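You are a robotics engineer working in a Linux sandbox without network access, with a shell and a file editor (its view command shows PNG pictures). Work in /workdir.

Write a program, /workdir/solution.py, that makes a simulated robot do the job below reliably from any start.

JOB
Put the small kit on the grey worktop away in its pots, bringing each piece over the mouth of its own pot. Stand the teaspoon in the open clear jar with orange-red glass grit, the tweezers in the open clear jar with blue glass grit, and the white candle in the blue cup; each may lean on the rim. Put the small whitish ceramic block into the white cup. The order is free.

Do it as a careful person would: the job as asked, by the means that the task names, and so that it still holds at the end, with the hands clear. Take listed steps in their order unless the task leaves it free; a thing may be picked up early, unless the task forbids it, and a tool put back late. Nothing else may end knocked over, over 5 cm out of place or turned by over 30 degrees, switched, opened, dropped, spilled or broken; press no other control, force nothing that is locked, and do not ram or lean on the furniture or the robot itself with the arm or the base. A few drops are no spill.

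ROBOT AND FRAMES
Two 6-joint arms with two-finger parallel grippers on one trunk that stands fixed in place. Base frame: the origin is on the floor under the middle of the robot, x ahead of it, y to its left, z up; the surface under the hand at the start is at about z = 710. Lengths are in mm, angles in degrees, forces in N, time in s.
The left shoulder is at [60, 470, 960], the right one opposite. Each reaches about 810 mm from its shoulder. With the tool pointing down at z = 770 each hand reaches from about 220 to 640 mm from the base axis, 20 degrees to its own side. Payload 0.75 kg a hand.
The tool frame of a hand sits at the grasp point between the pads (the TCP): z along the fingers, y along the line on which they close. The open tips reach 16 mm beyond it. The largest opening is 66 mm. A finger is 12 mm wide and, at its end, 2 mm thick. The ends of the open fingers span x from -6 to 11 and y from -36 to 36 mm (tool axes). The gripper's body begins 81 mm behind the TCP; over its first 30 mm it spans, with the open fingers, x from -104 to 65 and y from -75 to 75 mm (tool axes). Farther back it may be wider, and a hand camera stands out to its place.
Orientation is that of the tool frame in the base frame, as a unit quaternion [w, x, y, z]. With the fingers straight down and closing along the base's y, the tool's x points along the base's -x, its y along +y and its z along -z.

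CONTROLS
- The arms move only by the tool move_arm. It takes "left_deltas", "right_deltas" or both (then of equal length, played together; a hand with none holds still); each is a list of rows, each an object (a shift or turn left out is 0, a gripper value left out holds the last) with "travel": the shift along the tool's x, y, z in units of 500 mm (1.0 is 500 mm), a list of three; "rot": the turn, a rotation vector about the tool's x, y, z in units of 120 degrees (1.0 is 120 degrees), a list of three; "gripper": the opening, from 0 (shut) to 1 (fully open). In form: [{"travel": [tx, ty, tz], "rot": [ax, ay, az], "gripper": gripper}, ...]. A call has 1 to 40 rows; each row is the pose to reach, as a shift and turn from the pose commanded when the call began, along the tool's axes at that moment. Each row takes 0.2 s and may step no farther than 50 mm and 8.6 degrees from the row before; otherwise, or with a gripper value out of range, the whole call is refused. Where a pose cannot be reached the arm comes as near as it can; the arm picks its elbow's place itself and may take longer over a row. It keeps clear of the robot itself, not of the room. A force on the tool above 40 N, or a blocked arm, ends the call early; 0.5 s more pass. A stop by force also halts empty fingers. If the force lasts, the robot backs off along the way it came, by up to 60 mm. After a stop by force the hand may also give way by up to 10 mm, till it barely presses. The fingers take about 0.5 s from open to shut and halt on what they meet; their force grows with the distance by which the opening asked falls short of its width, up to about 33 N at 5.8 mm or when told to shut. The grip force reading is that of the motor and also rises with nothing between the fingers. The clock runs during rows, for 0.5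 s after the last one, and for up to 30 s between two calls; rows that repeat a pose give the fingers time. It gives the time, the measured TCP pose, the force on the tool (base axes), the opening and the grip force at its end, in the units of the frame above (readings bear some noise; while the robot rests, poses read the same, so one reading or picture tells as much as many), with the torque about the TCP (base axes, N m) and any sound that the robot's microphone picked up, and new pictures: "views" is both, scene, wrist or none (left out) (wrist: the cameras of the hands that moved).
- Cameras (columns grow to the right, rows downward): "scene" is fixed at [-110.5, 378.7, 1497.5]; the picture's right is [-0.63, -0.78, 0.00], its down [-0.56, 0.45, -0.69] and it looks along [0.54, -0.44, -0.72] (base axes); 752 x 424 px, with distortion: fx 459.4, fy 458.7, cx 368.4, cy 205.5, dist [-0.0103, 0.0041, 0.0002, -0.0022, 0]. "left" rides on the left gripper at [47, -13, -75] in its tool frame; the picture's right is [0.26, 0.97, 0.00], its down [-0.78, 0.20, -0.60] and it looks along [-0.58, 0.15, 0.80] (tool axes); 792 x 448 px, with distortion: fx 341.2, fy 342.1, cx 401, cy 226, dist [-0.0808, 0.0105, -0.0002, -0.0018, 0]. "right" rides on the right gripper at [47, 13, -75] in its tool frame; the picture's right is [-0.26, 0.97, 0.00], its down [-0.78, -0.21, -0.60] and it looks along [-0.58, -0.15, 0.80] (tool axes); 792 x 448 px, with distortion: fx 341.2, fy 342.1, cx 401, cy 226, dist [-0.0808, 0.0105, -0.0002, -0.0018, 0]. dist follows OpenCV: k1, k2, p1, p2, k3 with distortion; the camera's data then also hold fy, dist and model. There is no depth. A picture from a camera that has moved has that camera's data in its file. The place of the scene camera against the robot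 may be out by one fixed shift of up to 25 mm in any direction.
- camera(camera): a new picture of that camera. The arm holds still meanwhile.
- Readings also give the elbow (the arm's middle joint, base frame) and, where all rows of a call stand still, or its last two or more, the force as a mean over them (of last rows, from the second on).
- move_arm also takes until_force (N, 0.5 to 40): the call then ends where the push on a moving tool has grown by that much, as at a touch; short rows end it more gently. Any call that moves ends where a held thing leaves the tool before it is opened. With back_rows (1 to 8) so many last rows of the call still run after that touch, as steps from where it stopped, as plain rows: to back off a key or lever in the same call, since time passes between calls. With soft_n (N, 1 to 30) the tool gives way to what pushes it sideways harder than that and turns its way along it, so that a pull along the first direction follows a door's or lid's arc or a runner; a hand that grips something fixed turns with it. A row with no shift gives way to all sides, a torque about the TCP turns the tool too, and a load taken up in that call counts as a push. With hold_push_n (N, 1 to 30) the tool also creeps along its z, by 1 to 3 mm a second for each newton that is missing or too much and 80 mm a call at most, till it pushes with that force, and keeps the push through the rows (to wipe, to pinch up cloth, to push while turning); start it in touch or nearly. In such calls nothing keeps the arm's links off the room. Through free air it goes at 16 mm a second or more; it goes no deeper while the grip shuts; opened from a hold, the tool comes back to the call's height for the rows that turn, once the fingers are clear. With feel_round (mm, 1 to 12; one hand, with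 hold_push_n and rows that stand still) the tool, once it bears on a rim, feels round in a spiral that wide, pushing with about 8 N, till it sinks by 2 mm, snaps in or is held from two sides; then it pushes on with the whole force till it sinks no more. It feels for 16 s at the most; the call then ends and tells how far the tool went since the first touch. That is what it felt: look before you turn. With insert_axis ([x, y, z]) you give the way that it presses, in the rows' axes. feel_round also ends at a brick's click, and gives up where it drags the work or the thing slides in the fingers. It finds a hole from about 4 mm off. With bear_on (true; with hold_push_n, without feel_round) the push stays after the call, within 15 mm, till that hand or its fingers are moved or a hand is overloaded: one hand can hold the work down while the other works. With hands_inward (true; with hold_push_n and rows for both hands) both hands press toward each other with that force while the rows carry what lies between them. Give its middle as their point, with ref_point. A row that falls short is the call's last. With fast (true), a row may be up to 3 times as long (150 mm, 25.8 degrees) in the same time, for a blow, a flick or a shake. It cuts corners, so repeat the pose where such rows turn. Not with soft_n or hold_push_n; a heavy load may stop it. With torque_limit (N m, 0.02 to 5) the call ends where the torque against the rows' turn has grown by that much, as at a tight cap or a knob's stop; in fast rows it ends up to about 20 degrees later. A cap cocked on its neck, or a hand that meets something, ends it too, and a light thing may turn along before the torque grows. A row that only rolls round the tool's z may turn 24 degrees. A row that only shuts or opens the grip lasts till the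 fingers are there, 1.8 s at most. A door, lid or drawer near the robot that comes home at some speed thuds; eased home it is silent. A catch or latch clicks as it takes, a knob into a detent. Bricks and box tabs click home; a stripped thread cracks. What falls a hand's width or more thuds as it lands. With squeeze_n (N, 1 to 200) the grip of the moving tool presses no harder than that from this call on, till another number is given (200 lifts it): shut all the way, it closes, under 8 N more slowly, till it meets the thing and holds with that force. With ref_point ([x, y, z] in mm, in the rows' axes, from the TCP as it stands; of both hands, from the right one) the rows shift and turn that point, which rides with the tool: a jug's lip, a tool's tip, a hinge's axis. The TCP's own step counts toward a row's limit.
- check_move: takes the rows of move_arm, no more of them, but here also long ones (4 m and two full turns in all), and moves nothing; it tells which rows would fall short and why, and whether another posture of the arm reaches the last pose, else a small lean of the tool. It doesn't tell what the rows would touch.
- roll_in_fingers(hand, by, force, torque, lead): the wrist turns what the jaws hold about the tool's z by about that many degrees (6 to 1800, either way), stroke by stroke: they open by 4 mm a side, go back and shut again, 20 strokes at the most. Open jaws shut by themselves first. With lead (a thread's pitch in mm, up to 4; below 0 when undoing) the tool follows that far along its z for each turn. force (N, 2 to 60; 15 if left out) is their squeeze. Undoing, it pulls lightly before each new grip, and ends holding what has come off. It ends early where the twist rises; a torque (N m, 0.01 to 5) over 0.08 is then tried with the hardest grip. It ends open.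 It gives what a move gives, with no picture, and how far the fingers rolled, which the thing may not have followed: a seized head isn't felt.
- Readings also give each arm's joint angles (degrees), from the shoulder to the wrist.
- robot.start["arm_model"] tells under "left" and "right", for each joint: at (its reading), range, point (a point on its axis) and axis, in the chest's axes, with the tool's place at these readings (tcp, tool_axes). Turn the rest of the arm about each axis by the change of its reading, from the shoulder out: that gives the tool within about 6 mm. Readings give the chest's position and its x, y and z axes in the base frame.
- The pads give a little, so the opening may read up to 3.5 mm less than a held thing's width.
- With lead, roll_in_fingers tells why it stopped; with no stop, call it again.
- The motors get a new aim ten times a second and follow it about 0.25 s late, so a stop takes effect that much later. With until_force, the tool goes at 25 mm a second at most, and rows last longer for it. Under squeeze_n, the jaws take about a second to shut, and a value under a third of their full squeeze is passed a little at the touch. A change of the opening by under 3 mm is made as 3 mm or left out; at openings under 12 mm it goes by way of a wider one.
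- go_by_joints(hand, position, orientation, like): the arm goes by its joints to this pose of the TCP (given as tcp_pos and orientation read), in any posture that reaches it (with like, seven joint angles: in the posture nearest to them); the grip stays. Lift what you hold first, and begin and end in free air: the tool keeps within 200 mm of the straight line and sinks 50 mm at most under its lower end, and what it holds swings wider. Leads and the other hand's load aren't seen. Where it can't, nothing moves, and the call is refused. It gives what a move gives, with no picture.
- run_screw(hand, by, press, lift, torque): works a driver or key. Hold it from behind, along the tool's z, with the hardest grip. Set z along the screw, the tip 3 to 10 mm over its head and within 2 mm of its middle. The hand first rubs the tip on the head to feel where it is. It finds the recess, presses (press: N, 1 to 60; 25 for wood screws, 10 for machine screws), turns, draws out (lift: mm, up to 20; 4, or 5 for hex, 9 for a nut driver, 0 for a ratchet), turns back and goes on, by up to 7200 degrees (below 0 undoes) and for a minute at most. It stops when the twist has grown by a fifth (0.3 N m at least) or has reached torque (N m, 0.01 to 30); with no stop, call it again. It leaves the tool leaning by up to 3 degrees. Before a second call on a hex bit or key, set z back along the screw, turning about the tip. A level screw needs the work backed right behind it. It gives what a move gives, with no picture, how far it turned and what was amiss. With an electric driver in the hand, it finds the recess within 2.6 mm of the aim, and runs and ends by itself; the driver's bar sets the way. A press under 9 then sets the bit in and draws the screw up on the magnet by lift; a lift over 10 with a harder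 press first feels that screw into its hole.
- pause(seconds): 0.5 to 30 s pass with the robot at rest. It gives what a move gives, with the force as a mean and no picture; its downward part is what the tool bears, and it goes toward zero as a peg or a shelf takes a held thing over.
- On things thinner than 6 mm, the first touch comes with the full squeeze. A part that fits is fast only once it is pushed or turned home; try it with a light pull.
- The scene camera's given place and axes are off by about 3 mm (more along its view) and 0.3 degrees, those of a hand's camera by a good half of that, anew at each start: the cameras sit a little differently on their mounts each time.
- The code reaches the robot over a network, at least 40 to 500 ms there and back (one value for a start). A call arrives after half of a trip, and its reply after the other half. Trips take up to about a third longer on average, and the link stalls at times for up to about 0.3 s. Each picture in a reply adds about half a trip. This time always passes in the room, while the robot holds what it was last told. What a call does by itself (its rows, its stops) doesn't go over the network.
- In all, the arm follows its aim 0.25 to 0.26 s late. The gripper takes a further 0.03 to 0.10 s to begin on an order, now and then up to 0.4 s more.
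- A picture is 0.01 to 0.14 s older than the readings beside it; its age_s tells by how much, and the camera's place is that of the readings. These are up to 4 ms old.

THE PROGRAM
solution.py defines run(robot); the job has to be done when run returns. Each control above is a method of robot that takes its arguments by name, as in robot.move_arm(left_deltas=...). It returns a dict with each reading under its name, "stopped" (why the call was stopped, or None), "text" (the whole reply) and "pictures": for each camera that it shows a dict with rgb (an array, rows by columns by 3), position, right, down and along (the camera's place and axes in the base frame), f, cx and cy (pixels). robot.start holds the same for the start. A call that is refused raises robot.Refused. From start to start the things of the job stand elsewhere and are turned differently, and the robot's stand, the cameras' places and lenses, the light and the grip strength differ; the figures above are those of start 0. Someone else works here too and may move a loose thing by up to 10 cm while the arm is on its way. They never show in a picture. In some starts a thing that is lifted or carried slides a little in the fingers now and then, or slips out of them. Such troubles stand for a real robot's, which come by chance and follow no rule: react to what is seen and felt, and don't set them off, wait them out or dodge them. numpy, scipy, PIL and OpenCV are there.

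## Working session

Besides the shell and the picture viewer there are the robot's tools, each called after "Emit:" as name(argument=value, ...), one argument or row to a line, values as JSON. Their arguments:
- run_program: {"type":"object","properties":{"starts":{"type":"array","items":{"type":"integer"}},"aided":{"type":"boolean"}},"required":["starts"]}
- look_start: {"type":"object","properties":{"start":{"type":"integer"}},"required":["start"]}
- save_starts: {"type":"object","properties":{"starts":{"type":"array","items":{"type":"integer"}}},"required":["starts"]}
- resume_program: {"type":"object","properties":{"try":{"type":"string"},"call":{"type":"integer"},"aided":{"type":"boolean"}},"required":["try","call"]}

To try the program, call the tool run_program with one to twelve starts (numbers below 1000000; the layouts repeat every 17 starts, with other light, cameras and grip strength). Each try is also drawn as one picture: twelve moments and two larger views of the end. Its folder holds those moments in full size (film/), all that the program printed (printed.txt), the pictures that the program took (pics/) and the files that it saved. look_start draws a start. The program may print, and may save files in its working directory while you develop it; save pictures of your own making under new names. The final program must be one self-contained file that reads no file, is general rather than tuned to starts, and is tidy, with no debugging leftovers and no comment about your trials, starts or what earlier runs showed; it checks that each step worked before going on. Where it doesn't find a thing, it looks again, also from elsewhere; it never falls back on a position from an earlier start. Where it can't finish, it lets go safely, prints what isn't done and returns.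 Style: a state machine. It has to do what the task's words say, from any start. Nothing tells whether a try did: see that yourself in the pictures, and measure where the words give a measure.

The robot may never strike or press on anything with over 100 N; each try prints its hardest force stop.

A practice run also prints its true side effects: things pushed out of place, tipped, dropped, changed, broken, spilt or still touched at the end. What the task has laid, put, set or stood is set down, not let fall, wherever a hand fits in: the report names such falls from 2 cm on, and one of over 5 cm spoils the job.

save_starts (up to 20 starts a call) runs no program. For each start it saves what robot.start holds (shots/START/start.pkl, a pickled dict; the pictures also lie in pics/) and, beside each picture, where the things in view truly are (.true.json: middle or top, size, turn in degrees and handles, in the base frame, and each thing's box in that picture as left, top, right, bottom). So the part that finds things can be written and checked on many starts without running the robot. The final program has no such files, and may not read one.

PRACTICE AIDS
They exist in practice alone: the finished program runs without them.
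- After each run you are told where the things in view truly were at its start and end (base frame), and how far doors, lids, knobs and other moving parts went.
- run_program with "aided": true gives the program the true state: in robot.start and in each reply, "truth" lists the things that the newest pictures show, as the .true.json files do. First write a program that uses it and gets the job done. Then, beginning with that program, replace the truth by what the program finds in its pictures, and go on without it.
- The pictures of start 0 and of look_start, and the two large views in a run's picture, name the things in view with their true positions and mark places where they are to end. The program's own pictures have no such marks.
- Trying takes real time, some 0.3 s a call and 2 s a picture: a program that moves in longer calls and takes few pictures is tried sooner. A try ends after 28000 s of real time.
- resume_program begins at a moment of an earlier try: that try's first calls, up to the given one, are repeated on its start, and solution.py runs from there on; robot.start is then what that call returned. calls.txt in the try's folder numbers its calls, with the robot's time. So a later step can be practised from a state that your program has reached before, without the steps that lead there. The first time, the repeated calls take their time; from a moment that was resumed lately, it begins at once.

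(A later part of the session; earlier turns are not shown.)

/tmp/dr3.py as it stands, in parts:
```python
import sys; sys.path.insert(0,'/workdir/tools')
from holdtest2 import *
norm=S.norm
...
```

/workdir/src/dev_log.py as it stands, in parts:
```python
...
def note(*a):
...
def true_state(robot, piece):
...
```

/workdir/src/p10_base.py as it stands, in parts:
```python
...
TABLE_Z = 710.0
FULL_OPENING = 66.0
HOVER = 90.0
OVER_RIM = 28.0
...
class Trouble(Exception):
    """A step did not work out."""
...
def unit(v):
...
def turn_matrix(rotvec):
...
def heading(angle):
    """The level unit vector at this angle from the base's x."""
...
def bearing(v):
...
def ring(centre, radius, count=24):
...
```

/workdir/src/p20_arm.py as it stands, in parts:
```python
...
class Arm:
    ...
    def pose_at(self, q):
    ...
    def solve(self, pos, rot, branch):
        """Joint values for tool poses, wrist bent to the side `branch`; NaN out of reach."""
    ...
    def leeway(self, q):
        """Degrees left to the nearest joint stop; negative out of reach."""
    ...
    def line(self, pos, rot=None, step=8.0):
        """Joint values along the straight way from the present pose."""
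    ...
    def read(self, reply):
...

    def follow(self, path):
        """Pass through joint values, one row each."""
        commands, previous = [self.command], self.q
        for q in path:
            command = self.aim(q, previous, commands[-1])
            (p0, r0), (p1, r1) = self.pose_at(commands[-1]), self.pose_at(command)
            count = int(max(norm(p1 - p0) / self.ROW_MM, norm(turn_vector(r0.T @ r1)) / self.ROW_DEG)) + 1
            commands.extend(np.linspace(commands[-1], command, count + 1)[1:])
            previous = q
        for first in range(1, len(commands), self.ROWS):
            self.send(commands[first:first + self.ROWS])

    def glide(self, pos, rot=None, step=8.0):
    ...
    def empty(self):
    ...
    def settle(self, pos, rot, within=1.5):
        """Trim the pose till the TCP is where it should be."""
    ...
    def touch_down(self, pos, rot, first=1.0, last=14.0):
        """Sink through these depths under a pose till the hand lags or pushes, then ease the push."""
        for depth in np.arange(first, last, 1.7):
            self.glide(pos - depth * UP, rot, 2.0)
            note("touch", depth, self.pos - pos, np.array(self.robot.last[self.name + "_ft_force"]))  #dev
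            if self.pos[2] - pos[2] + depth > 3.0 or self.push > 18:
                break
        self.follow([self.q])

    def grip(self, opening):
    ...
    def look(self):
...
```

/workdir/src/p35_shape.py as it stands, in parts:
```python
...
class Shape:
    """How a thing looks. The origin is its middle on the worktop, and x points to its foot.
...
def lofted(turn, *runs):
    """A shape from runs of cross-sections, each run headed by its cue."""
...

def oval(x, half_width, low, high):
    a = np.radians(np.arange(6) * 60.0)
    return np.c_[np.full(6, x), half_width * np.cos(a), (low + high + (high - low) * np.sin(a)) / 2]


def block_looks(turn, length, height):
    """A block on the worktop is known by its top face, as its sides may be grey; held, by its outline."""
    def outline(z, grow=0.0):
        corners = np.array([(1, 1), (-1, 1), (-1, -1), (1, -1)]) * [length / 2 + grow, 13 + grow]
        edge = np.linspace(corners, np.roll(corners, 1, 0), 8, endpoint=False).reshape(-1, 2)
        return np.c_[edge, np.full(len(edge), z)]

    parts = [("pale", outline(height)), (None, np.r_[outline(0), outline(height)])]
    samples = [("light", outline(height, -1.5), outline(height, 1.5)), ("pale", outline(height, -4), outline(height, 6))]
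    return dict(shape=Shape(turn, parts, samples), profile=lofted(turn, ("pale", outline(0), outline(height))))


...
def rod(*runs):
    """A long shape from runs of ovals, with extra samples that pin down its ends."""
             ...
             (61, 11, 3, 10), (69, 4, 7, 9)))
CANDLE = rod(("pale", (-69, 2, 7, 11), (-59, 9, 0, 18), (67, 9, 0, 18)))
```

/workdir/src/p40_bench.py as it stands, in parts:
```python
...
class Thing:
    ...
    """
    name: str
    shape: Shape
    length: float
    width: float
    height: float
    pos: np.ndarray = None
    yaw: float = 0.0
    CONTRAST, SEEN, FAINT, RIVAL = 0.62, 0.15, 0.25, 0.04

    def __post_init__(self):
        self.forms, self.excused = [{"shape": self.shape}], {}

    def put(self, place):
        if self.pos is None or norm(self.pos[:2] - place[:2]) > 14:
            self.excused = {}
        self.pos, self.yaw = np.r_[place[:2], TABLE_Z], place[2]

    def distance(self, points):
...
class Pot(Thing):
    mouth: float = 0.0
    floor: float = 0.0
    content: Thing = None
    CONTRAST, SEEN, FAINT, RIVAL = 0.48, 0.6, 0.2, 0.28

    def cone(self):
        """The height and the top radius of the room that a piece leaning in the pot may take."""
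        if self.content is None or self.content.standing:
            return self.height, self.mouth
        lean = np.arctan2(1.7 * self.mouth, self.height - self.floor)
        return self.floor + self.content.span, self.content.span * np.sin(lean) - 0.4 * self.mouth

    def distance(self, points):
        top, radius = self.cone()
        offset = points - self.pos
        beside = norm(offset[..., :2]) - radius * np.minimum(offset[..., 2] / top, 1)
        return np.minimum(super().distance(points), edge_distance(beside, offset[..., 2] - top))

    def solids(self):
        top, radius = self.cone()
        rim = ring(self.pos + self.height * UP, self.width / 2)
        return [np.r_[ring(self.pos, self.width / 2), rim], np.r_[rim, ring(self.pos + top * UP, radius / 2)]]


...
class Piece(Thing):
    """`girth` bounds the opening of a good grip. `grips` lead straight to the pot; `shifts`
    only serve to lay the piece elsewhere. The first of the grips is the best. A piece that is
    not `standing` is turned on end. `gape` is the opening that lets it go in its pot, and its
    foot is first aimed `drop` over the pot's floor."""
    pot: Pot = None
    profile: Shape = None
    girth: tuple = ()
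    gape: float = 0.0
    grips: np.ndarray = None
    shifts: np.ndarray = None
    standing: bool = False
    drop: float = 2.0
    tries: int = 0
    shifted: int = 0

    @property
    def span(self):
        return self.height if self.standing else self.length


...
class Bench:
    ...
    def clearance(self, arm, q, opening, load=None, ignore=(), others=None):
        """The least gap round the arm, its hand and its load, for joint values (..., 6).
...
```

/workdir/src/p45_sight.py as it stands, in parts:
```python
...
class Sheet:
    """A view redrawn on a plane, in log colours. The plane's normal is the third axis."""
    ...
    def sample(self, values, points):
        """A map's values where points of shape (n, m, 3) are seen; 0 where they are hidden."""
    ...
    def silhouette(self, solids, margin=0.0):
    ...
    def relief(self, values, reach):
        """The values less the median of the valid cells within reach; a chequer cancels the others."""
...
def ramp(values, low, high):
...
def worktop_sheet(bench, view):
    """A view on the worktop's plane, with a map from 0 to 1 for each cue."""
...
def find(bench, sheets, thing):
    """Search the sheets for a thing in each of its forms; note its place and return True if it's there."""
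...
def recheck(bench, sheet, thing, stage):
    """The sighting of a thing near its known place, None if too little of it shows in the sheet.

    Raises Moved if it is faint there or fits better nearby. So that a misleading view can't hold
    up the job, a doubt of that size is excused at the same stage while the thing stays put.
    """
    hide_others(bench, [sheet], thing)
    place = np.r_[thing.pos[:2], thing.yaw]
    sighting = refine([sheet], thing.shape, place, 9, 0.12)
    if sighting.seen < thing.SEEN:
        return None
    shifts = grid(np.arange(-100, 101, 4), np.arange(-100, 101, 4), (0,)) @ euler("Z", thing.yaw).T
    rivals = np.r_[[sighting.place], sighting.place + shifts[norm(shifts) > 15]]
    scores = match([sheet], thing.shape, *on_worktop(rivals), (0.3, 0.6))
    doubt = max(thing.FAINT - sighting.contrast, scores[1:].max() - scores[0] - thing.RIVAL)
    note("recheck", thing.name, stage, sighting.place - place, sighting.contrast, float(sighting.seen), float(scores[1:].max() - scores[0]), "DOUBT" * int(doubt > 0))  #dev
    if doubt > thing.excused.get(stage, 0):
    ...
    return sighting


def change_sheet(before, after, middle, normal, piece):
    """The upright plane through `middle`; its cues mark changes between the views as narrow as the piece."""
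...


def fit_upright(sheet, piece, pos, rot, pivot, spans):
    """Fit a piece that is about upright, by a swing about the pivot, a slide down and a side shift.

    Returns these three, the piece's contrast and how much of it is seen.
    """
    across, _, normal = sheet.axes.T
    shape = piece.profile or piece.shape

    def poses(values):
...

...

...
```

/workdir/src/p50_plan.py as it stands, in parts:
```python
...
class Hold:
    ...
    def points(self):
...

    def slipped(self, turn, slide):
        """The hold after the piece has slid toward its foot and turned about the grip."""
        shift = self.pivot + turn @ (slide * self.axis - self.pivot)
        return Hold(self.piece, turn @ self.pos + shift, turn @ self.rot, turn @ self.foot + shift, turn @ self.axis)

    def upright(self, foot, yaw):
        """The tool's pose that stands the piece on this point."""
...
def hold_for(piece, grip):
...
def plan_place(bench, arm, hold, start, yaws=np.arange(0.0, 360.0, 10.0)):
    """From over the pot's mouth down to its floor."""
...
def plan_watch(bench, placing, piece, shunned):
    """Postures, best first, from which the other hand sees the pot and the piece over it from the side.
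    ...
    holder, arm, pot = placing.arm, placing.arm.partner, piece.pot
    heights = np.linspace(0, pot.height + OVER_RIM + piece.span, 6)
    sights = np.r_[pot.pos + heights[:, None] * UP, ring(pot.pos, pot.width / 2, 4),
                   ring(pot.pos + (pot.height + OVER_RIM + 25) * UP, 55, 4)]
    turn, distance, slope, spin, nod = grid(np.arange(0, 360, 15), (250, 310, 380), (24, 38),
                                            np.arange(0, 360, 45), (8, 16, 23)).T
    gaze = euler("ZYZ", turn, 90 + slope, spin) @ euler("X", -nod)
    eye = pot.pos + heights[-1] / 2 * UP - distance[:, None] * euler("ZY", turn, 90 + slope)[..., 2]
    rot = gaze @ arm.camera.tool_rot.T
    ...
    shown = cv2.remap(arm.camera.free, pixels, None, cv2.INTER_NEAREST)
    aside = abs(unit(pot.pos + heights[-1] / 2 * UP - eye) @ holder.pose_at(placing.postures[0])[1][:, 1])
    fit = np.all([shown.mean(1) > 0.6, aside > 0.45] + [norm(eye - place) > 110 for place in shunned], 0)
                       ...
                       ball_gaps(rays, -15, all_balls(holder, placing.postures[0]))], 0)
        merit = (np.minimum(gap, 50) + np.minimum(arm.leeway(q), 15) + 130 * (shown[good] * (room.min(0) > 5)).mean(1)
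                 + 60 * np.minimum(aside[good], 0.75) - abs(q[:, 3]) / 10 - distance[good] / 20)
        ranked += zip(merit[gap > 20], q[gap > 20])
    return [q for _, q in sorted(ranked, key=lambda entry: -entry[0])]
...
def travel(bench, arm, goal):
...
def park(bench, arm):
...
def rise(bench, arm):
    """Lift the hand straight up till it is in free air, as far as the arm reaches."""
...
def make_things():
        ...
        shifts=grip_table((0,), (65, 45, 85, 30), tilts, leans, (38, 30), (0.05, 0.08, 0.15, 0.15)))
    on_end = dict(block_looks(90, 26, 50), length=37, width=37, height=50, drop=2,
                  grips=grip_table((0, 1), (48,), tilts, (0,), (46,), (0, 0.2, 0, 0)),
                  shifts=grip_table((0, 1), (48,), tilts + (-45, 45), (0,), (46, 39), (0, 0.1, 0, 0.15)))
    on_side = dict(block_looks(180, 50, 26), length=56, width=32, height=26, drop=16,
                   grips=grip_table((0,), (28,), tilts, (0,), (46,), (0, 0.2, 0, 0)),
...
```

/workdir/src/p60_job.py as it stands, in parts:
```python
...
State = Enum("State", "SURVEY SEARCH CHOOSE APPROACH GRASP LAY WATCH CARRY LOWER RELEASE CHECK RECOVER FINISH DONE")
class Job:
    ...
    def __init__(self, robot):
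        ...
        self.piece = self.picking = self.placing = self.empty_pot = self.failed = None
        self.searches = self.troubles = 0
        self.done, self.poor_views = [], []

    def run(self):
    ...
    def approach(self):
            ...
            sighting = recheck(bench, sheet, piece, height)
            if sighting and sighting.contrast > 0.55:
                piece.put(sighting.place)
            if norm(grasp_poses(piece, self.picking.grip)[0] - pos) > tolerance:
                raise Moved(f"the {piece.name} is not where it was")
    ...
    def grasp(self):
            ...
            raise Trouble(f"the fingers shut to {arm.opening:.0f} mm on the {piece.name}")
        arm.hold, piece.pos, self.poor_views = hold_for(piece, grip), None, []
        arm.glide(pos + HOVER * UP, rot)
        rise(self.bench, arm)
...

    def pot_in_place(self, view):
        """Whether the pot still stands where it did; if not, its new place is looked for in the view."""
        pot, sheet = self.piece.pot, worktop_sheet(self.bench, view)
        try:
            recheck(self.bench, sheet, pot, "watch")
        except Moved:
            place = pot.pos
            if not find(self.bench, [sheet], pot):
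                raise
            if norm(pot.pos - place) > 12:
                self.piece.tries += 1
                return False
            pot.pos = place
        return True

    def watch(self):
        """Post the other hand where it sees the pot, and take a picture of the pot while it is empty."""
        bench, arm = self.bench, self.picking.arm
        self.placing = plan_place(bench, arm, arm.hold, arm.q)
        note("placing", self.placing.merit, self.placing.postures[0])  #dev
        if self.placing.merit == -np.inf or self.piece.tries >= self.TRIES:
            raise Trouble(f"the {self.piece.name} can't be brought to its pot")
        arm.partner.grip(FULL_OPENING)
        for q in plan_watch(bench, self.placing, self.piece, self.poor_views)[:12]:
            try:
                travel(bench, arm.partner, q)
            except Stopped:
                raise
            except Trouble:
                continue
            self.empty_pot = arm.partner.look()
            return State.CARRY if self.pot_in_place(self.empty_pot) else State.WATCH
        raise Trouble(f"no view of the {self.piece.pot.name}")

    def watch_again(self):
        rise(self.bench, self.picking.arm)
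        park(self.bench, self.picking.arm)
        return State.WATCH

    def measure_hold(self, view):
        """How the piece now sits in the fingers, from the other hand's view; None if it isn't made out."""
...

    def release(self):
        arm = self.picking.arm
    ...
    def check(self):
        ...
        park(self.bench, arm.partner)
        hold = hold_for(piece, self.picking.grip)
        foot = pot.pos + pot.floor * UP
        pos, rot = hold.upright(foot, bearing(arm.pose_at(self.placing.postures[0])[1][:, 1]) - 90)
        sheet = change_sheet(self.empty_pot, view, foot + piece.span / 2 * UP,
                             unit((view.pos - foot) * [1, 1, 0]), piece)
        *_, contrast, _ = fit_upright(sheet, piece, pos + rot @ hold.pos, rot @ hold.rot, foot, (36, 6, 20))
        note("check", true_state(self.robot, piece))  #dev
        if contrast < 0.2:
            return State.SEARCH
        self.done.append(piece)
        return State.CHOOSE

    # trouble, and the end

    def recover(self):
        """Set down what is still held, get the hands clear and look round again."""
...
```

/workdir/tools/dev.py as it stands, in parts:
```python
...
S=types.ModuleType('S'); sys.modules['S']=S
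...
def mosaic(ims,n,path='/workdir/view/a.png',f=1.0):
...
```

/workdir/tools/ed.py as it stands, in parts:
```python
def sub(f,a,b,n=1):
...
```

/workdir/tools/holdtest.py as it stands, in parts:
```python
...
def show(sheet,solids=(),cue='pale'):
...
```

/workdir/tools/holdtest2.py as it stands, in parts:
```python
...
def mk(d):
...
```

View /workdir/view/a.png

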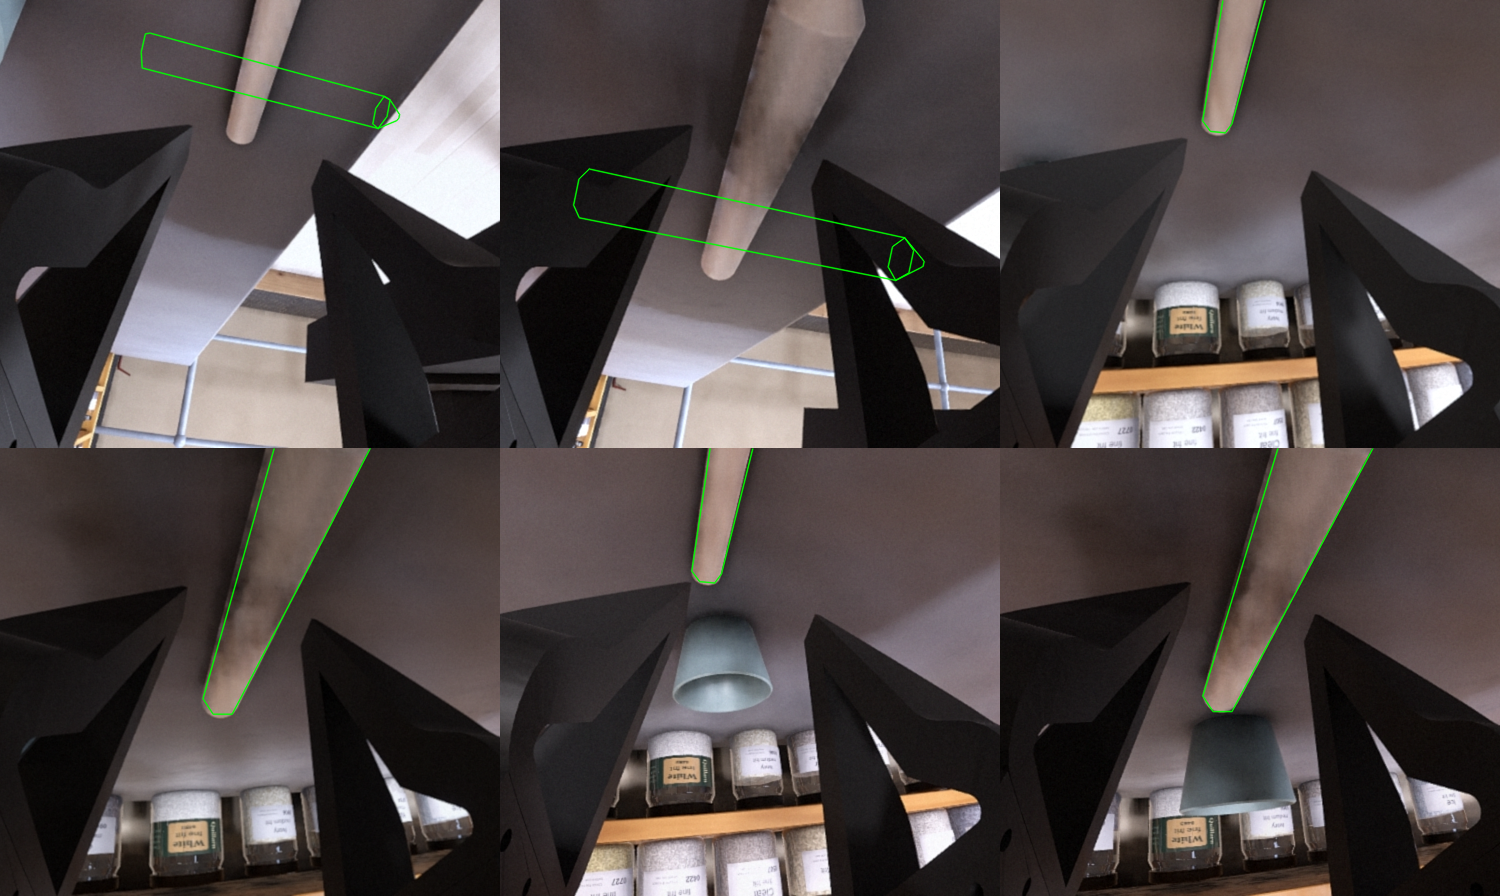

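```bash
cd /workdir && cp -r src /tmp/src_bak5 && cat > /tmp/e1.py <<'E'
import sys; sys.path.insert(0,'/workdir/tools')
from ed import sub
# shapes
sub('p35_shape.py','''def oval(x, half_width, low, high):
    a = np.radians(np.arange(6) * 60.0)
    return np.c_[np.full(6, x), half_width * np.cos(a), (low + high + (high - low) * np.sin(a)) / 2]
''','''def oval(x, half_width, low, high):
    a = np.radians(np.arange(8) * 45.0)
    return np.c_[np.full(8, x), half_width * np.cos(a), (low + high + (high - low) * np.sin(a)) / 2]
''')
sub('p35_shape.py','CANDLE = rod(("pale", (-69, 2, 7, 11), (-59, 9, 0, 18), (67, 9, 0, 18)))','CANDLE = rod(("pale", (-65, 2, 7, 11), (-56, 9, 0, 18), (67, 9, 0, 18)))')
# arm
sub('p20_arm.py','''    def follow(self, path):
        """Pass through joint values, one row each."""
        commands, previous = [self.command], self.q
''','''    def follow(self, path, start=None):
        """Pass through joint values, one row each; `start` is where the arm is taken to be."""
        commands, previous = [self.command], self.q if start is None else start
''')
sub('p20_arm.py','''        for depth in np.arange(first, last, 1.7):
            self.glide(pos - depth * UP, rot, 2.0)
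            note("touch", depth, self.pos - pos, np.array(self.robot.last[self.name + "_ft_force"]))  #dev
            if self.pos[2] - pos[2] + depth > 3.0 or self.push > 18:
                break
        self.follow([self.q])
''','''        previous, least_lag = None, max(-first, 0)
        for depth in np.arange(first, last, 1.7):
            way = self.line(pos - depth * UP, rot, 2.0)
            self.follow(way if previous is None else way[-1:], previous)
            previous, lag = way[-1], self.pos[2] - pos[2] + depth
            note("touch", depth, self.pos - pos, np.array(self.robot.last[self.name + "_ft_force"]))  #dev
            if lag > least_lag + 3.0 or self.push > 18:
                break
            least_lag = min(least_lag, lag)
        self.follow([self.q])
''')
# sight
sub('p45_sight.py','''    doubt = max(thing.FAINT - sighting.contrast, scores[1:].max() - scores[0] - thing.RIVAL)
''','''    doubt = max(thing.FAINT - sighting.contrast, scores[1:].max() - scores[0] - thing.RIVAL,
                (norm(sighting.place[:2] - place[:2]) - thing.ASTRAY) / 20)
''')
sub('p45_sight.py','Raises Moved if it is faint there or fits better nearby.','Raises Moved if it is faint there or fits better elsewhere.')
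sub('p40_bench.py','CONTRAST, SEEN, FAINT, RIVAL = 0.62, 0.15, 0.25, 0.04','CONTRAST, SEEN, FAINT, RIVAL, ASTRAY = 0.62, 0.15, 0.25, 0.04, 13')
sub('p40_bench.py','CONTRAST, SEEN, FAINT, RIVAL = 0.48, 0.6, 0.2, 0.28','CONTRAST, SEEN, FAINT, RIVAL, ASTRAY = 0.48, 0.6, 0.2, 0.28, 9')
s=open('/workdir/src/p45_sight.py').read()
a=s.index('def change_sheet'); b=s.index('def fit_upright')
s=s[:a]+'''def upright_sheets(views, middle, normal):
    """Two views from one place on the upright plane through `middle`; valid is what both show."""
    across = np.cross(UP, normal)
    frame = middle - 170 * across - 210 * UP, np.array([across, UP, normal]).T, (340, 420)
    old, new = (Sheet(view, *frame) for view in views)
    new.valid = new.shown = new.shown & old.shown
    return old, new


def looks_unmoved(before, after, pot):
    """Whether the fine detail of the pot's lower part is where it was in an earlier view from that place."""
    old, new = upright_sheets((before, after), pot.pos, unit((after.pos - pot.pos) * [1, 1, 0]))
    base = ring(pot.pos, pot.width / 2)
    inside = new.valid & new.silhouette([np.r_[base, base + 50 * UP]])
    a, b = ((cv2.GaussianBlur(sheet.colour, None, 1) - cv2.GaussianBlur(sheet.colour, None, 3))[inside]
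            for sheet in (old, new))
    note("unmoved", inside.sum(), float((a * b).sum() / ((a * a).sum() + 1e-9)))  #dev
    return inside.sum() < 400 or (a * b).sum() > 0.4 * (a * a).sum()


def change_sheet(before, after, middle, normal, piece):
    """An upright sheet whose cues mark changes as narrow as the piece; hue counts more, as shadows leave it."""
    old, sheet = upright_sheets((before, after), middle, normal)
    narrow = sheet.relief(sheet.colour - old.colour, min(1.5 * piece.height + 2, 45))
    light = narrow.mean(2)
    change = np.hypot(light, 3 * norm(narrow - light[..., None]))
    sheet.cues = dict.fromkeys(("black", "metal", "pale"), ramp(change, 0.06, 0.17))
    return sheet


'''+s[b:]
open('/workdir/src/p45_sight.py','w').write(s)
# plan
sub('p50_plan.py','''    def slipped(self, turn, slide):
        """The hold after the piece has slid toward its foot and turned about the grip."""
        shift = self.pivot + turn @ (slide * self.axis - self.pivot)
''','''    def swung(self, turn):
        """The hold after the piece has turned about the grip."""
        shift = self.pivot - turn @ self.pivot
''')
sub('p50_plan.py','''    heights = np.linspace(0, pot.height + OVER_RIM + piece.span, 6)
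    sights = np.r_[pot.pos + heights[:, None] * UP, ring(pot.pos, pot.width / 2, 4),
                   ring(pot.pos + (pot.height + OVER_RIM + 25) * UP, 55, 4)]
''','''    foot = pot.pos + (pot.height + OVER_RIM) * UP
    top = foot + piece.span * UP
    middle = (pot.pos + top) / 2
    sights = np.r_[np.linspace(pot.pos, top, 6), np.linspace(foot, (foot + top) / 2, 5),
                   ring(pot.pos, pot.width / 2, 4), ring(foot + 25 * UP, 55, 4)]
''')
sub('p50_plan.py','eye = pot.pos + heights[-1] / 2 * UP - distance','eye = middle - distance')
sub('p50_plan.py','aside = abs(unit(pot.pos + heights[-1] / 2 * UP - eye)','aside = abs(unit(middle - eye)')
sub('p50_plan.py','''        merit = (np.minimum(gap, 50) + np.minimum(arm.leeway(q), 15) + 130 * (shown[good] * (room.min(0) > 5)).mean(1)
                 + 60 * np.minimum(aside[good], 0.75) - abs(q[:, 3]) / 10 - distance[good] / 20)
''','''        merit = (np.minimum(gap, 50) + np.minimum(arm.leeway(q), 15) + 200 * (shown[good] * (room.min(0) > 5)).mean(1)
                 + 60 * np.minimum(aside[good], 0.75) - abs(q[:, 3]) / 10 - distance[good] / 12)
''')
# job
s=open('/workdir/src/p60_job.py').read()
a=s.index('    def pot_in_place'); b=s.index('    def release')
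s=s[:a]+'''    def pot_in_place(self, view):
        """Whether the pot is seen where it stood. Once two views doubt that, its place is sought in them."""
        pot, sheet = self.piece.pot, worktop_sheet(self.bench, view)
        try:
            recheck(self.bench, sheet, pot, ("watch", len(self.doubts)))
        except Moved:
            self.doubts.append(sheet)
            self.poor_views.append(view.pos)
            if len(self.doubts) == 2:
                if not find(self.bench, self.doubts, pot):
                    raise
                self.doubts, self.poor_views = [], []
                self.piece.tries += 1
            return False
        self.doubts = []
        return True

    def watch(self):
        """Post the other hand where it sees the pot, and take a picture of the pot while it is empty."""
        bench, arm = self.bench, self.picking.arm
        self.placing = plan_place(bench, arm, arm.hold, arm.q)
        note("placing", self.placing.merit, self.placing.postures[0])  #dev
        if self.placing.merit == -np.inf or self.piece.tries >= self.TRIES:
            raise Trouble(f"the {self.piece.name} can't be brought to its pot")
        arm.partner.grip(FULL_OPENING)
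        for q in plan_watch(bench, self.placing, self.piece, self.poor_views)[:12]:
            try:
                travel(bench, arm.partner, q)
            except Stopped:
                raise
            except Trouble:
                continue
            self.empty_pot = arm.partner.look()
            return State.CARRY if self.pot_in_place(self.empty_pot) else State.WATCH
        raise Trouble(f"no view of the {self.piece.pot.name}")

    def watch_again(self):
        self.piece.tries += 1
        rise(self.bench, self.picking.arm)
        park(self.bench, self.picking.arm)
        return State.WATCH

    def measure_swing(self, view):
        """How far the piece has turned in the fingers, from the other hand's view; None if it isn't made out."""
        arm, hold = self.picking.arm, self.picking.arm.hold
        normal = unit(arm.rot[:, 1] * [1, 1, 0])
        sheet = change_sheet(self.empty_pot, view, arm.pos + arm.rot @ hold.points().mean(0), normal, self.piece)
        swing, slide, _, contrast, seen = fit_upright(sheet, self.piece, arm.pos + arm.rot @ hold.pos,
                                                      arm.rot @ hold.rot, arm.pos + arm.rot @ hold.pivot, (70, 48, 4))
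        note("hold", arm.opening, arm.pos + arm.rot @ hold.foot - self.piece.pot.pos, true_state(self.robot, self.piece))  #dev
        if contrast < 0.3 or seen < 0.5:
            return None
        self.slide = slide
        return swing * normal @ arm.rot

    def carry(self):
        """Bring the piece upright over the pot's mouth, and correct for how it sits in the fingers."""
        bench, piece, arm = self.bench, self.piece, self.picking.arm
        travel(bench, arm, self.placing.postures[0])
        self.slide = 0.0
        for _ in range(4):
            arm.settle(*arm.pose_at(self.placing.postures[0]))
            view = arm.partner.look()
            if not looks_unmoved(self.empty_pot, view, piece.pot):
                return self.watch_again()
            swing = np.zeros(3) if piece.standing else self.measure_swing(view)
            if swing is None and not self.poor_views:
                self.poor_views.append(view.pos)
                return self.watch_again()
            if swing is None or norm(swing) < 5:
                return State.LOWER
            arm.hold = arm.hold.swung(turn_matrix(swing))
            self.placing = plan_place(bench, arm, arm.hold, arm.q, bearing(arm.rot[:, 1]) + np.array([-90.0]))
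            if self.placing.merit == -np.inf:
                return self.watch_again()
        raise Trouble(f"the {piece.name} doesn't come to rest over its pot")

    def lower(self):
        """Down to the mouth and, if the pot is still there, on till the piece stands on its floor."""
        piece, pot, arm = self.piece, self.piece.pot, self.picking.arm
        pos, rot = arm.pose_at(self.placing.postures[-1])
        reserve = 12 + np.clip(self.slide, 0, 12)
        for height in (pot.height - pot.floor - piece.drop + reserve, reserve):
            arm.glide(pos + height * UP, rot, 5.0)
            if not looks_unmoved(self.empty_pot, arm.partner.look(), pot):
                return self.watch_again()
        way = arm.solve(pos - np.arange(0.0, 22.0)[:, None] * UP, rot, np.sign(arm.q[4]))
        room = self.bench.clearance(arm, way, piece.gape, ignore=[pot] if piece.standing else []) > 4
        arm.touch_down(pos, rot, 4 - reserve, np.cumprod(room & (arm.leeway(way) > 0)).sum())
        note("down", arm.pos - pos, true_state(self.robot, self.piece))  #dev
        return State.RELEASE

'''+s[b:]
open('/workdir/src/p60_job.py','w').write(s)
sub('p60_job.py','''        self.searches = self.troubles = 0
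        self.done, self.poor_views = [], []
''','''        self.searches = self.troubles = self.slide = 0
        self.done, self.poor_views, self.doubts = [], [], []
''')
sub('p60_job.py','''        arm.hold, piece.pos, self.poor_views = hold_for(piece, grip), None, []
''','''        arm.hold, piece.pos = hold_for(piece, grip), None
        self.poor_views, self.doubts = [], []
''')
E
python3 /tmp/e1.py && cat > /tmp/ck.py <<'E'
import sys; sys.path.insert(0,'/workdir/tools')
from holdtest2 import *
UP=S.UP
for c in C:
    if c['kind']!='check': continue
    p=P[c['name']]; pot=p.pot; h=S.hold_for(p,c['grip']); foot=c['pot']+pot.floor*UP; v=mk(c['after'])
    o=[]
    for off in (0,1):
        f=foot+off*np.cross(UP,S.unit((v.pos-foot)*[1,1,0]))*90
        pos,rot=h.upright(f,S.bearing(c['rot'][:,1])-90)
        sh=S.change_sheet(mk(c['before']),v,f+p.span/2*UP,S.unit((v.pos-f)*[1,1,0]),p)
        o.append('%5.1f %5.1f %5.1f c%.2f s%.2f'%S.fit_upright(sh,p,pos+rot@h.pos,rot@h.rot,f,(36,6,20)))
    t=c['truth']
    print(c['run'],c['i'],c['name'][:5],' | '.join(o),t and (np.round(t['centre']-c['pot']),t.get('tilt')))
E
OMP_NUM_THREADS=1 python3 /tmp/ck.py; OMP_NUM_THREADS=1 python3 /tmp/dr3.py | grep -v "start4"
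```

```text
010_start0 176 tweez  15.3  11.8   5.6 c0.31 s1.00 | -17.5  -5.7  21.3 c0.11 s1.00 (array([-12.,  -3.,  93.]), 100)
010_start0 212 teasp -15.8  -1.7  -6.5 c0.39 s1.00 |  36.0  -0.1  11.8 c0.06 s1.00 (array([  8., -13.,  80.]), 78)
010_start1 172 tweez   9.6   6.7   3.0 c0.55 s1.00 | -11.8  12.5  -6.7 c-0.00 s0.19 (array([-16.,   6.,  94.]), 99)
010_start1 257 teasp   2.3  -7.2   0.0 c0.50 s1.00 |  14.8   8.4 -11.9 c0.16 s1.00 (array([ 6., -2., 79.]), 77)
011_start3 135 tweez  13.9   4.4   3.0 c0.65 s1.00 | -24.9   8.5 -22.2 c0.05 s0.28 (array([-7., -6., 82.]), 99)
011_start3 327 block   8.8  -7.7 -16.0 c0.21 s1.00 | -38.3  -6.9  -0.1 c0.19 s1.00 (array([-3.,  2., 29.]), 0)
011_start3 396 candl -30.9  -3.1 -22.6 c0.17 s1.00 | -33.1  -1.6 -19.2 c-0.09 s0.06 (array([-48.,  18.,  11.]), 88)
011_start4 133 tweez -12.4   5.7  -2.3 c0.63 s1.00 |  -0.3   1.9 -11.7 c0.18 s0.73 (array([  6., -10.,  81.]), 76)
011_start4 210 teasp  12.7   0.3   3.0 c0.34 s1.00 |   0.0 -10.7  12.7 c0.00 s0.33 (array([-8., 13., 78.]), 79)
011_start4 448 candl  -1.2  -1.7   0.0 c0.37 s1.00 |   1.9 -10.3  21.5 c0.24 s0.39 (array([-5., -3., 71.]), 0)
011_start5 155 tweez  -7.3   0.0  -2.0 c0.76 s1.00 |  21.6  -3.7 -17.5 c0.17 s1.00 (array([ 7., 11., 81.]), 76)
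011_start5 194 teasp   6.4  12.5   2.3 c0.66 s1.00 |   1.4  10.4 -22.8 c0.38 s0.34 (array([-14.,  16.,  81.]), 80)
011_start5 400 candl   0.2 -11.6   0.7 c0.51 s1.00 |   5.8  -5.0  -0.1 c0.25 s0.48 (array([-5.,  6., 71.]), 0)
012_start4 145 tweez  -5.7   4.3  -0.2 c0.56 s1.00 |  -6.7   4.7   6.1 c0.00 s0.26 (array([-17., -10.,  81.]), 81)
012_start4 227 teasp -36.3  12.5 -13.3 c0.34 s1.00 |   2.5   8.2  16.8 c0.37 s1.00 (array([ 5., -3., 76.]), 79)
012_start4 268 block   5.9 -11.3   4.8 c0.19 s1.00 |  -1.1 -12.5  17.4 c0.11 s1.00 (array([-2., -1., 29.]), 0)
012_start4 347 candl   0.2  -9.9  -5.4 c0.48 s1.00 |   7.5   1.5  -3.3 c0.15 s0.01 (array([-10.,  -1.,  71.]), 0)
012_start5 173 tweez  -9.4   2.3   4.2 c0.64 s1.00 |  26.3  -6.6   8.9 c0.17 s0.86 (array([12.,  2., 82.]), 77)
012_start5 226 teasp  10.6   6.4   2.9 c0.50 s1.00 |   1.4  -5.2   4.6 c0.09 s1.00 (array([-8., 16., 75.]), 81)
012_start5 266 block -39.2   9.8  24.9 c0.28 s1.00 |  39.2  11.1 -24.9 c0.25 s1.00 (array([ 2.,  6., 29.]), 0)
012_start5 316 candl   0.2  -8.0  -1.0 c0.52 s1.00 | -34.6  -4.6  23.2 c0.07 s1.00 (array([-8.,  7., 71.]), 0)
012_start9 431 tweez  -0.9  -3.1  -0.0 c0.55 s1.00 |  30.6  -0.8   1.5 c0.13 s1.00 (array([-8., 13., 82.]), 90)
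012_start9 480 teasp -16.6   6.0  -8.6 c0.44 s1.00 |  -0.0   0.0   6.2 c0.08 s0.07 (array([-1., -4., 76.]), 77)
012_start9 518 block -13.9  -7.5  -0.1 c0.10 s1.00 | -12.8  -0.2  23.3 c0.08 s0.30 (array([-9., -0., 29.]), 0)
012_start9 650 candl  -0.7  -8.2  -3.3 c0.53 s1.00 |  39.2   0.5 -22.6 c0.08 s1.00 (array([-11.,  -2.,  71.]), 0)
010_start0 tweez   0.4 |  -0.6 -0.4  0.7 |  -0.6 -0.4  0.7 |  -0.6 -0.2  0.9
010_start0 teasp   0.1 |   2.3  3.9  6.6 |   2.3  3.9  6.5 |   2.5  3.9  7.0
010_start1 tweez   2.4 |   2.2  0.8  1.8 |   2.2  0.7  1.7 |   2.2  0.2  2.0
011_start5 tweez   4.1 |   1.5  1.5  1.5 |   1.4  1.4  1.4 |  -3.5 -3.5 -3.5
011_start5 candl   1.1 |   3.3  6.5  5.6 |   3.2  6.4  5.7 |   6.2 12.5  5.8
012_start5 tweez   2.7 |   1.8  0.2 -1.9 |   2.0  3.5  3.7 |   2.0  3.5  3.7
012_start5 teasp   4.2 |   5.6  6.1  1.0 |   5.6  6.1  0.8 |   6.4  7.1  0.4
012_start5 candl   3.2 |   5.8  8.8 12.0 |   5.8  8.6 11.9 |   6.6  9.0 13.0
012_start9 tweez  -5.2 |  -4.0 -5.6 -7.1 |  -3.6 -2.9 -2.2 |  -3.4  0.4  3.2
012_start9 tweez   0.9 |  -0.9 -1.9 -2.1 |  -1.2 -1.9 -2.1 |  -1.4 -1.9 -2.1
012_start9 tweez   2.1 |   0.6 -0.3 -1.9 |   0.5 -0.2 -1.8 |   0.5 -0.4 -2.0
012_start9 tweez   3.5 |   3.3  3.1  2.9 |   3.3  3.1  2.9 |   3.3  3.1  2.9
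012_start9 teasp   4.7 |   4.3  5.2  6.2 |   4.3  5.3  6.1 |   4.3  5.5  9.8
012_start9 candl   5.6 |   7.0  8.2 10.0 |   7.2  8.0 10.1 |   7.3  9.4 13.6
```

```bash
cd /workdir && cat > /tmp/ck2.py <<'E'
import sys; sys.path.insert(0,'/workdir/tools')
from holdtest2 import *
UP=S.UP; ims=[]
for c in C:
    if c['kind']!='check' or (c['name']!='block' and (c['run'],c['i']) not in (('012_start4',227),('011_start4',448),('011_start4',210),('010_start0',176))): continue
    p=P[c['name']]; pot=p.pot; h=S.hold_for(p,c['grip']); f=c['pot']+pot.floor*UP; v=mk(c['after'])
    n=S.unit((v.pos-f)*[1,1,0]); m=f+p.span/2*UP
    sh=S.change_sheet(mk(c['before']),v,m,n,p); old,_=S.upright_sheets((mk(c['before']),v),m,n)
    ii=[np.clip(np.exp(s.colour)-8,0,255).astype(np.uint8) for s in (old,sh)]+[np.dstack([(sh.cues['pale']*255).astype(np.uint8)]*3)]
    o=np.hstack([cv2.resize(np.rot90(x[70:-70,85:-75]).copy(),None,fx=2,fy=2) for x in ii]).copy()
    cv2.putText(o,f"{c['run']} {c['i']}",(3,12),0,.45,(255,255,0)); ims.append(o)
mosaic(ims,2)
E
OMP_NUM_THREADS=1 python3 /tmp/ck2.py
```

```text
(no output)
```

View /workdir/view/a.png

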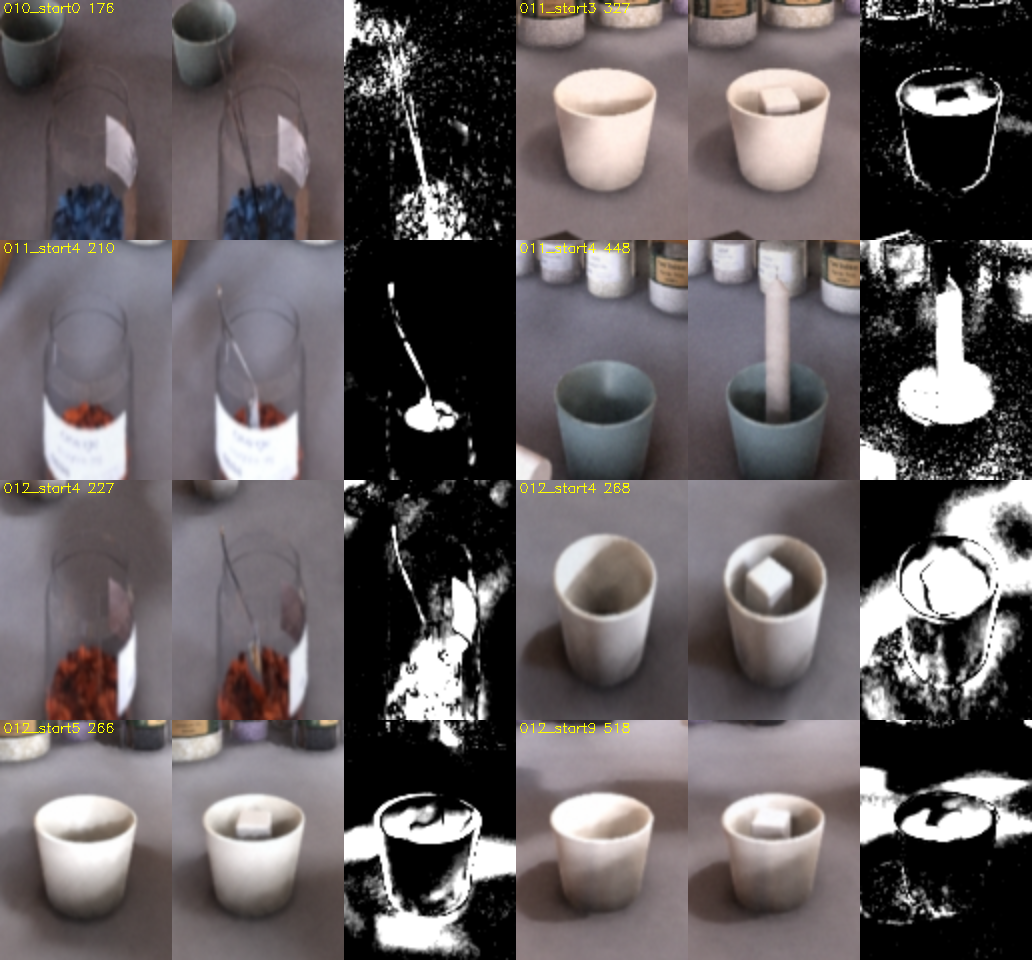

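```bash
cd /workdir && cat > /tmp/e2.py <<'E'
import sys; sys.path.insert(0,'/workdir/tools')
from ed import sub
sub('p45_sight.py','''    sheet.cues = dict.fromkeys(("black", "metal", "pale"), ramp(change, 0.06, 0.17))
''','''    low = 0.03 + np.median(change[sheet.valid])
    sheet.cues = dict.fromkeys(("black", "metal", "pale"), ramp(change, low, 0.06 + 2 * low))
''')
sub('p45_sight.py','''def fit_upright(sheet, piece, pos, rot, pivot, spans):
    """Fit a piece that is about upright, by a swing about the pivot, a slide down and a side shift.

    Returns these three, the piece's contrast and how much of it is seen.
    """
    across, _, normal = sheet.axes.T
    shape = piece.profile or piece.shape
''','''def fit_upright(sheet, shape, pos, rot, pivot, spans):
    """Fit a shape that is about upright, by a swing about the pivot, a slide down and a side shift.

    Returns these three, the shape's contrast and how much of it is seen.
    """
    across, _, normal = sheet.axes.T
''')
sub('p35_shape.py','''def block_looks(turn, length, height):
    """A block on the worktop is known by its top face, as its sides may be grey; held, by its outline."""''','''def block_shape(turn, length, height):
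    """A block is known by its top face, as its sides may look as grey as the worktop."""''')
sub('p35_shape.py','''    samples = [("light", outline(height, -1.5), outline(height, 1.5)), ("pale", outline(height, -4), outline(height, 6))]
    return dict(shape=Shape(turn, parts, samples), profile=lofted(turn, ("pale", outline(0), outline(height))))
''','''    return Shape(turn, parts, [("light", outline(height, -1.5), outline(height, 1.5)),
                               ("pale", outline(height, -4), outline(height, 6))])
''')
sub('p40_bench.py','    profile: Shape = None\n','')
sub('p50_plan.py','dict(block_looks(90, 26, 50),','dict(shape=block_shape(90, 26, 50),')
sub('p50_plan.py','dict(block_looks(180, 50, 26),','dict(shape=block_shape(180, 50, 26),')
sub('p60_job.py','''        swing, slide, _, contrast, seen = fit_upright(sheet, self.piece, arm.pos + arm.rot @ hold.pos,
''','''        swing, slide, _, contrast, seen = fit_upright(sheet, self.piece.shape, arm.pos + arm.rot @ hold.pos,
''')
sub('p60_job.py','''        hold = hold_for(piece, self.picking.grip)
        foot = pot.pos + pot.floor * UP
        pos, rot = hold.upright(foot, bearing(arm.pose_at(self.placing.postures[0])[1][:, 1]) - 90)
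        sheet = change_sheet(self.empty_pot, view, foot + piece.span / 2 * UP,
                             unit((view.pos - foot) * [1, 1, 0]), piece)
        *_, contrast, _ = fit_upright(sheet, piece, pos + rot @ hold.pos, rot @ hold.rot, foot, (36, 6, 20))
        note("check", true_state(self.robot, piece))  #dev
        if contrast < 0.2:
            return State.SEARCH
''','''        foot = pot.pos + pot.floor * UP
        sheet = change_sheet(self.empty_pot, view, foot + piece.span / 2 * UP,
                             unit((view.pos - foot) * [1, 1, 0]), piece)
        if piece.standing:
            mouth = ring(foot + piece.span * UP, piece.width / 2)
            contrast = sheet.sample(sheet.cues["pale"], mouth[None]).mean()
        else:
            hold = hold_for(piece, self.picking.grip)
            pos, rot = hold.upright(foot, bearing(arm.pose_at(self.placing.postures[0])[1][:, 1]) - 90)
            contrast = fit_upright(sheet, piece.shape, pos + rot @ hold.pos, rot @ hold.rot, foot, (36, 6, 20))[3]
        note("check", float(contrast), true_state(self.robot, piece))  #dev
        if contrast < 0.35:
            return State.SEARCH
''')
sub('p60_job.py','''            if sighting and sighting.contrast > 0.55:
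                piece.put(sighting.place)
''','''            if sighting and sighting.contrast > 0.55:
                piece.put(sighting.place, lengthwise=height == HOVER or piece.standing)
''')
sub('p40_bench.py','''    def put(self, place):
        if self.pos is None or norm(self.pos[:2] - place[:2]) > 14:
            self.excused = {}
        self.pos, self.yaw = np.r_[place[:2], TABLE_Z], place[2]
''','''    def put(self, place, lengthwise=True):
        """Note a place (x, y, yaw); without `lengthwise`, the thing's place along its length is kept."""
        pos, axis = np.r_[place[:2], TABLE_Z], heading(place[2])
        if self.pos is None or norm(self.pos - pos) > 14:
            self.excused = {}
        self.pos, self.yaw = pos if lengthwise else pos + axis * ((self.pos - pos) @ axis), place[2]
''')
E
python3 /tmp/e2.py && cat > /tmp/ck.py <<'E'
import sys; sys.path.insert(0,'/workdir/tools')
from holdtest2 import *
UP=S.UP
for c in C:
    if c['kind']!='check': continue
    p=P[c['name']]; pot=p.pot; h=S.hold_for(p,c['grip']); foot=c['pot']+pot.floor*UP; v=mk(c['after'])
    o=[]
    for off in (0,1):
        f=foot+off*np.cross(UP,S.unit((v.pos-foot)*[1,1,0]))*90
        pos,rot=h.upright(f,S.bearing(c['rot'][:,1])-90)
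        sh=S.change_sheet(mk(c['before']),v,f+p.span/2*UP,S.unit((v.pos-f)*[1,1,0]),p)
        if p.standing: o.append('%.2f'%sh.sample(sh.cues['pale'],S.ring(f+p.span*UP,p.width/2)[None]).mean())
        else: o.append('%5.1f %5.1f %5.1f c%.2f s%.2f'%S.fit_upright(sh,p.shape,pos+rot@h.pos,rot@h.rot,f,(36,6,20)))
    print(c['run'],c['i'],c['name'][:5],' | '.join(o))
last=None
for c in C:
    if c['kind']!='hold' or (c['run'],c['before']['i'])==last: continue
    last=(c['run'],c['before']['i'])
    p=P[c['name']]; h=S.hold_for(p,c['grip']); pos,rot=c['pos'],c['rot']
    n=S.unit(rot[:,1]*[1,1,0]); sh=S.change_sheet(mk(c['before']),mk(c['after']),pos+rot@h.points().mean(0),n,p)
    print(c['run'],c['i'],c['name'][:5],'%5.1f %5.1f %5.1f c%.2f s%.2f'%S.fit_upright(sh,p.shape,pos+rot@h.pos,rot@h.rot,pos+rot@h.pivot,(70,48,4)),c['truth']['tilt'])
E
OMP_NUM_THREADS=1 python3 /tmp/ck.py
```

```text
010_start0 176 tweez  14.8  12.1   5.1 c0.32 s1.00 | -17.6  -5.7  21.2 c0.08 s1.00
010_start0 212 teasp -15.9  -1.8  -6.4 c0.39 s1.00 |  35.9   0.1  11.7 c0.04 s1.00
010_start1 172 tweez   9.6   6.7   3.0 c0.54 s1.00 | -11.9  12.5  -6.7 c-0.01 s0.19
010_start1 257 teasp   2.8  -4.3   0.8 c0.58 s1.00 |  15.5   8.1 -10.9 c0.15 s1.00
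011_start3 135 tweez  14.0   4.4   3.2 c0.65 s1.00 | -24.9   8.5 -22.2 c0.05 s0.28
011_start3 327 block 0.83 | 0.04
011_start3 396 candl  13.9 -12.3  -5.1 c0.09 s0.77 | -33.1  -1.4 -19.1 c-0.06 s0.06
011_start4 133 tweez -12.5   5.3  -2.3 c0.64 s1.00 |  -0.2   4.0 -11.6 c0.13 s0.72
011_start4 210 teasp  12.7   0.3   3.0 c0.34 s1.00 |   0.0 -10.7  12.7 c0.00 s0.33
011_start4 448 candl   3.7   7.7   6.6 c0.39 s1.00 | -18.8   5.9   0.0 c-0.02 s0.04
011_start5 155 tweez  -7.3  -0.2  -2.0 c0.75 s1.00 |  20.8  -2.9 -19.9 c0.17 s1.00
011_start5 194 teasp   6.6  12.5   2.8 c0.68 s1.00 |  10.2  -6.0  -2.9 c-0.05 s0.01
011_start5 400 candl   0.2 -11.5   0.5 c0.55 s1.00 |  12.7  -7.3  16.6 c0.23 s0.41
012_start4 145 tweez  -8.3  -2.3  -4.7 c0.55 s1.00 |  -5.9   4.8   8.2 c-0.03 s0.26
012_start4 227 teasp -36.0  12.5 -13.2 c0.34 s1.00 |   2.5   8.2  16.8 c0.35 s1.00
012_start4 268 block 0.88 | 0.63
012_start4 347 candl   1.0  -9.7  -3.8 c0.54 s1.00 |   8.1   0.0  -2.3 c0.00 s0.00
012_start5 173 tweez  -9.4   2.3   4.4 c0.64 s1.00 |  26.4  -6.5   9.1 c0.18 s0.86
012_start5 226 teasp  12.6   2.5   5.0 c0.51 s1.00 |   2.8  -5.3   5.4 c0.06 s1.00
012_start5 266 block 0.58 | 0.00
012_start5 316 candl   0.4  -8.0  -0.6 c0.53 s1.00 | -34.3  -2.4  24.7 c0.05 s1.00
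012_start9 431 tweez  -0.9  -3.1  -0.0 c0.53 s1.00 |  30.3  -0.5   0.8 c0.12 s1.00
012_start9 480 teasp -16.5   6.1  -8.3 c0.44 s1.00 |  -0.2   0.8   6.4 c0.05 s0.06
012_start9 518 block 0.73 | 0.27
012_start9 650 candl  -0.8  -8.1  -3.4 c0.54 s1.00 |  39.2   0.5 -22.6 c0.08 s1.00
010_start0 164 tweez  -0.4   9.1   1.0 c0.84 s0.77 89
010_start0 200 teasp  -1.6  -0.7   3.5 c0.77 s0.78 90
010_start1 159 tweez  -0.1   0.1   2.8 c0.61 s0.85 91
010_start1 243 teasp -11.4   9.9   0.1 c0.77 s0.81 101
011_start3 121 tweez  -2.2   5.0  -2.5 c0.71 s0.79 89
011_start3 383 candl   0.4  47.6   3.2 c0.66 s0.90 179
011_start3 797 candl   3.2   4.2   2.7 c0.45 s0.67 179
011_start3 815 candl   5.6   1.7   3.0 c0.87 s0.76 173
011_start4 121 tweez  -1.6  11.1   2.7 c0.43 s0.88 90
011_start4 180 teasp  -2.1  10.3  -0.9 c0.64 s0.74 91
011_start4 197 teasp   0.4  -1.9   1.3 c0.84 s0.78 94
011_start4 438 candl   4.6   4.7  -5.4 c0.57 s0.71 0
011_start5 144 tweez  -2.1  -7.9   1.0 c0.62 s0.71 90
011_start5 180 teasp  40.0   6.1   0.9 c0.64 s0.59 132
011_start5 388 candl  -4.0   0.6   1.9 c0.57 s0.79 1
012_start4 123 tweez  -2.7  -5.5   2.3 c0.48 s0.72 90
012_start4 205 teasp  -1.5  -3.5   4.1 c0.66 s0.78 91
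012_start4 319 candl  -0.4  -9.7   0.5 c0.77 s0.75 0
012_start5 151 tweez  -2.8   5.3   0.6 c0.60 s0.83 90
012_start5 202 teasp  13.4   4.0   2.0 c0.68 s0.78 105
012_start5 293 candl  -0.7  -9.9   0.0 c0.79 s0.78 1
012_start9 152 tweez  -3.3  -3.5   1.3 c0.62 s0.70 90
012_start9 234 tweez  -2.9  -3.8   1.4 c0.62 s0.70 89
012_start9 319 tweez  -3.7  -3.3   1.9 c0.57 s0.71 90
012_start9 409 tweez   1.7   7.1  -2.3 c0.59 s0.83 90
012_start9 458 teasp   1.5  -4.0  -0.0 c0.75 s0.73 90
012_start9 616 candl   1.3 -12.9  -1.9 c0.94 s0.77 1
012_start9 626 candl  15.1 -13.2   5.2 c0.83 s0.38 1
```

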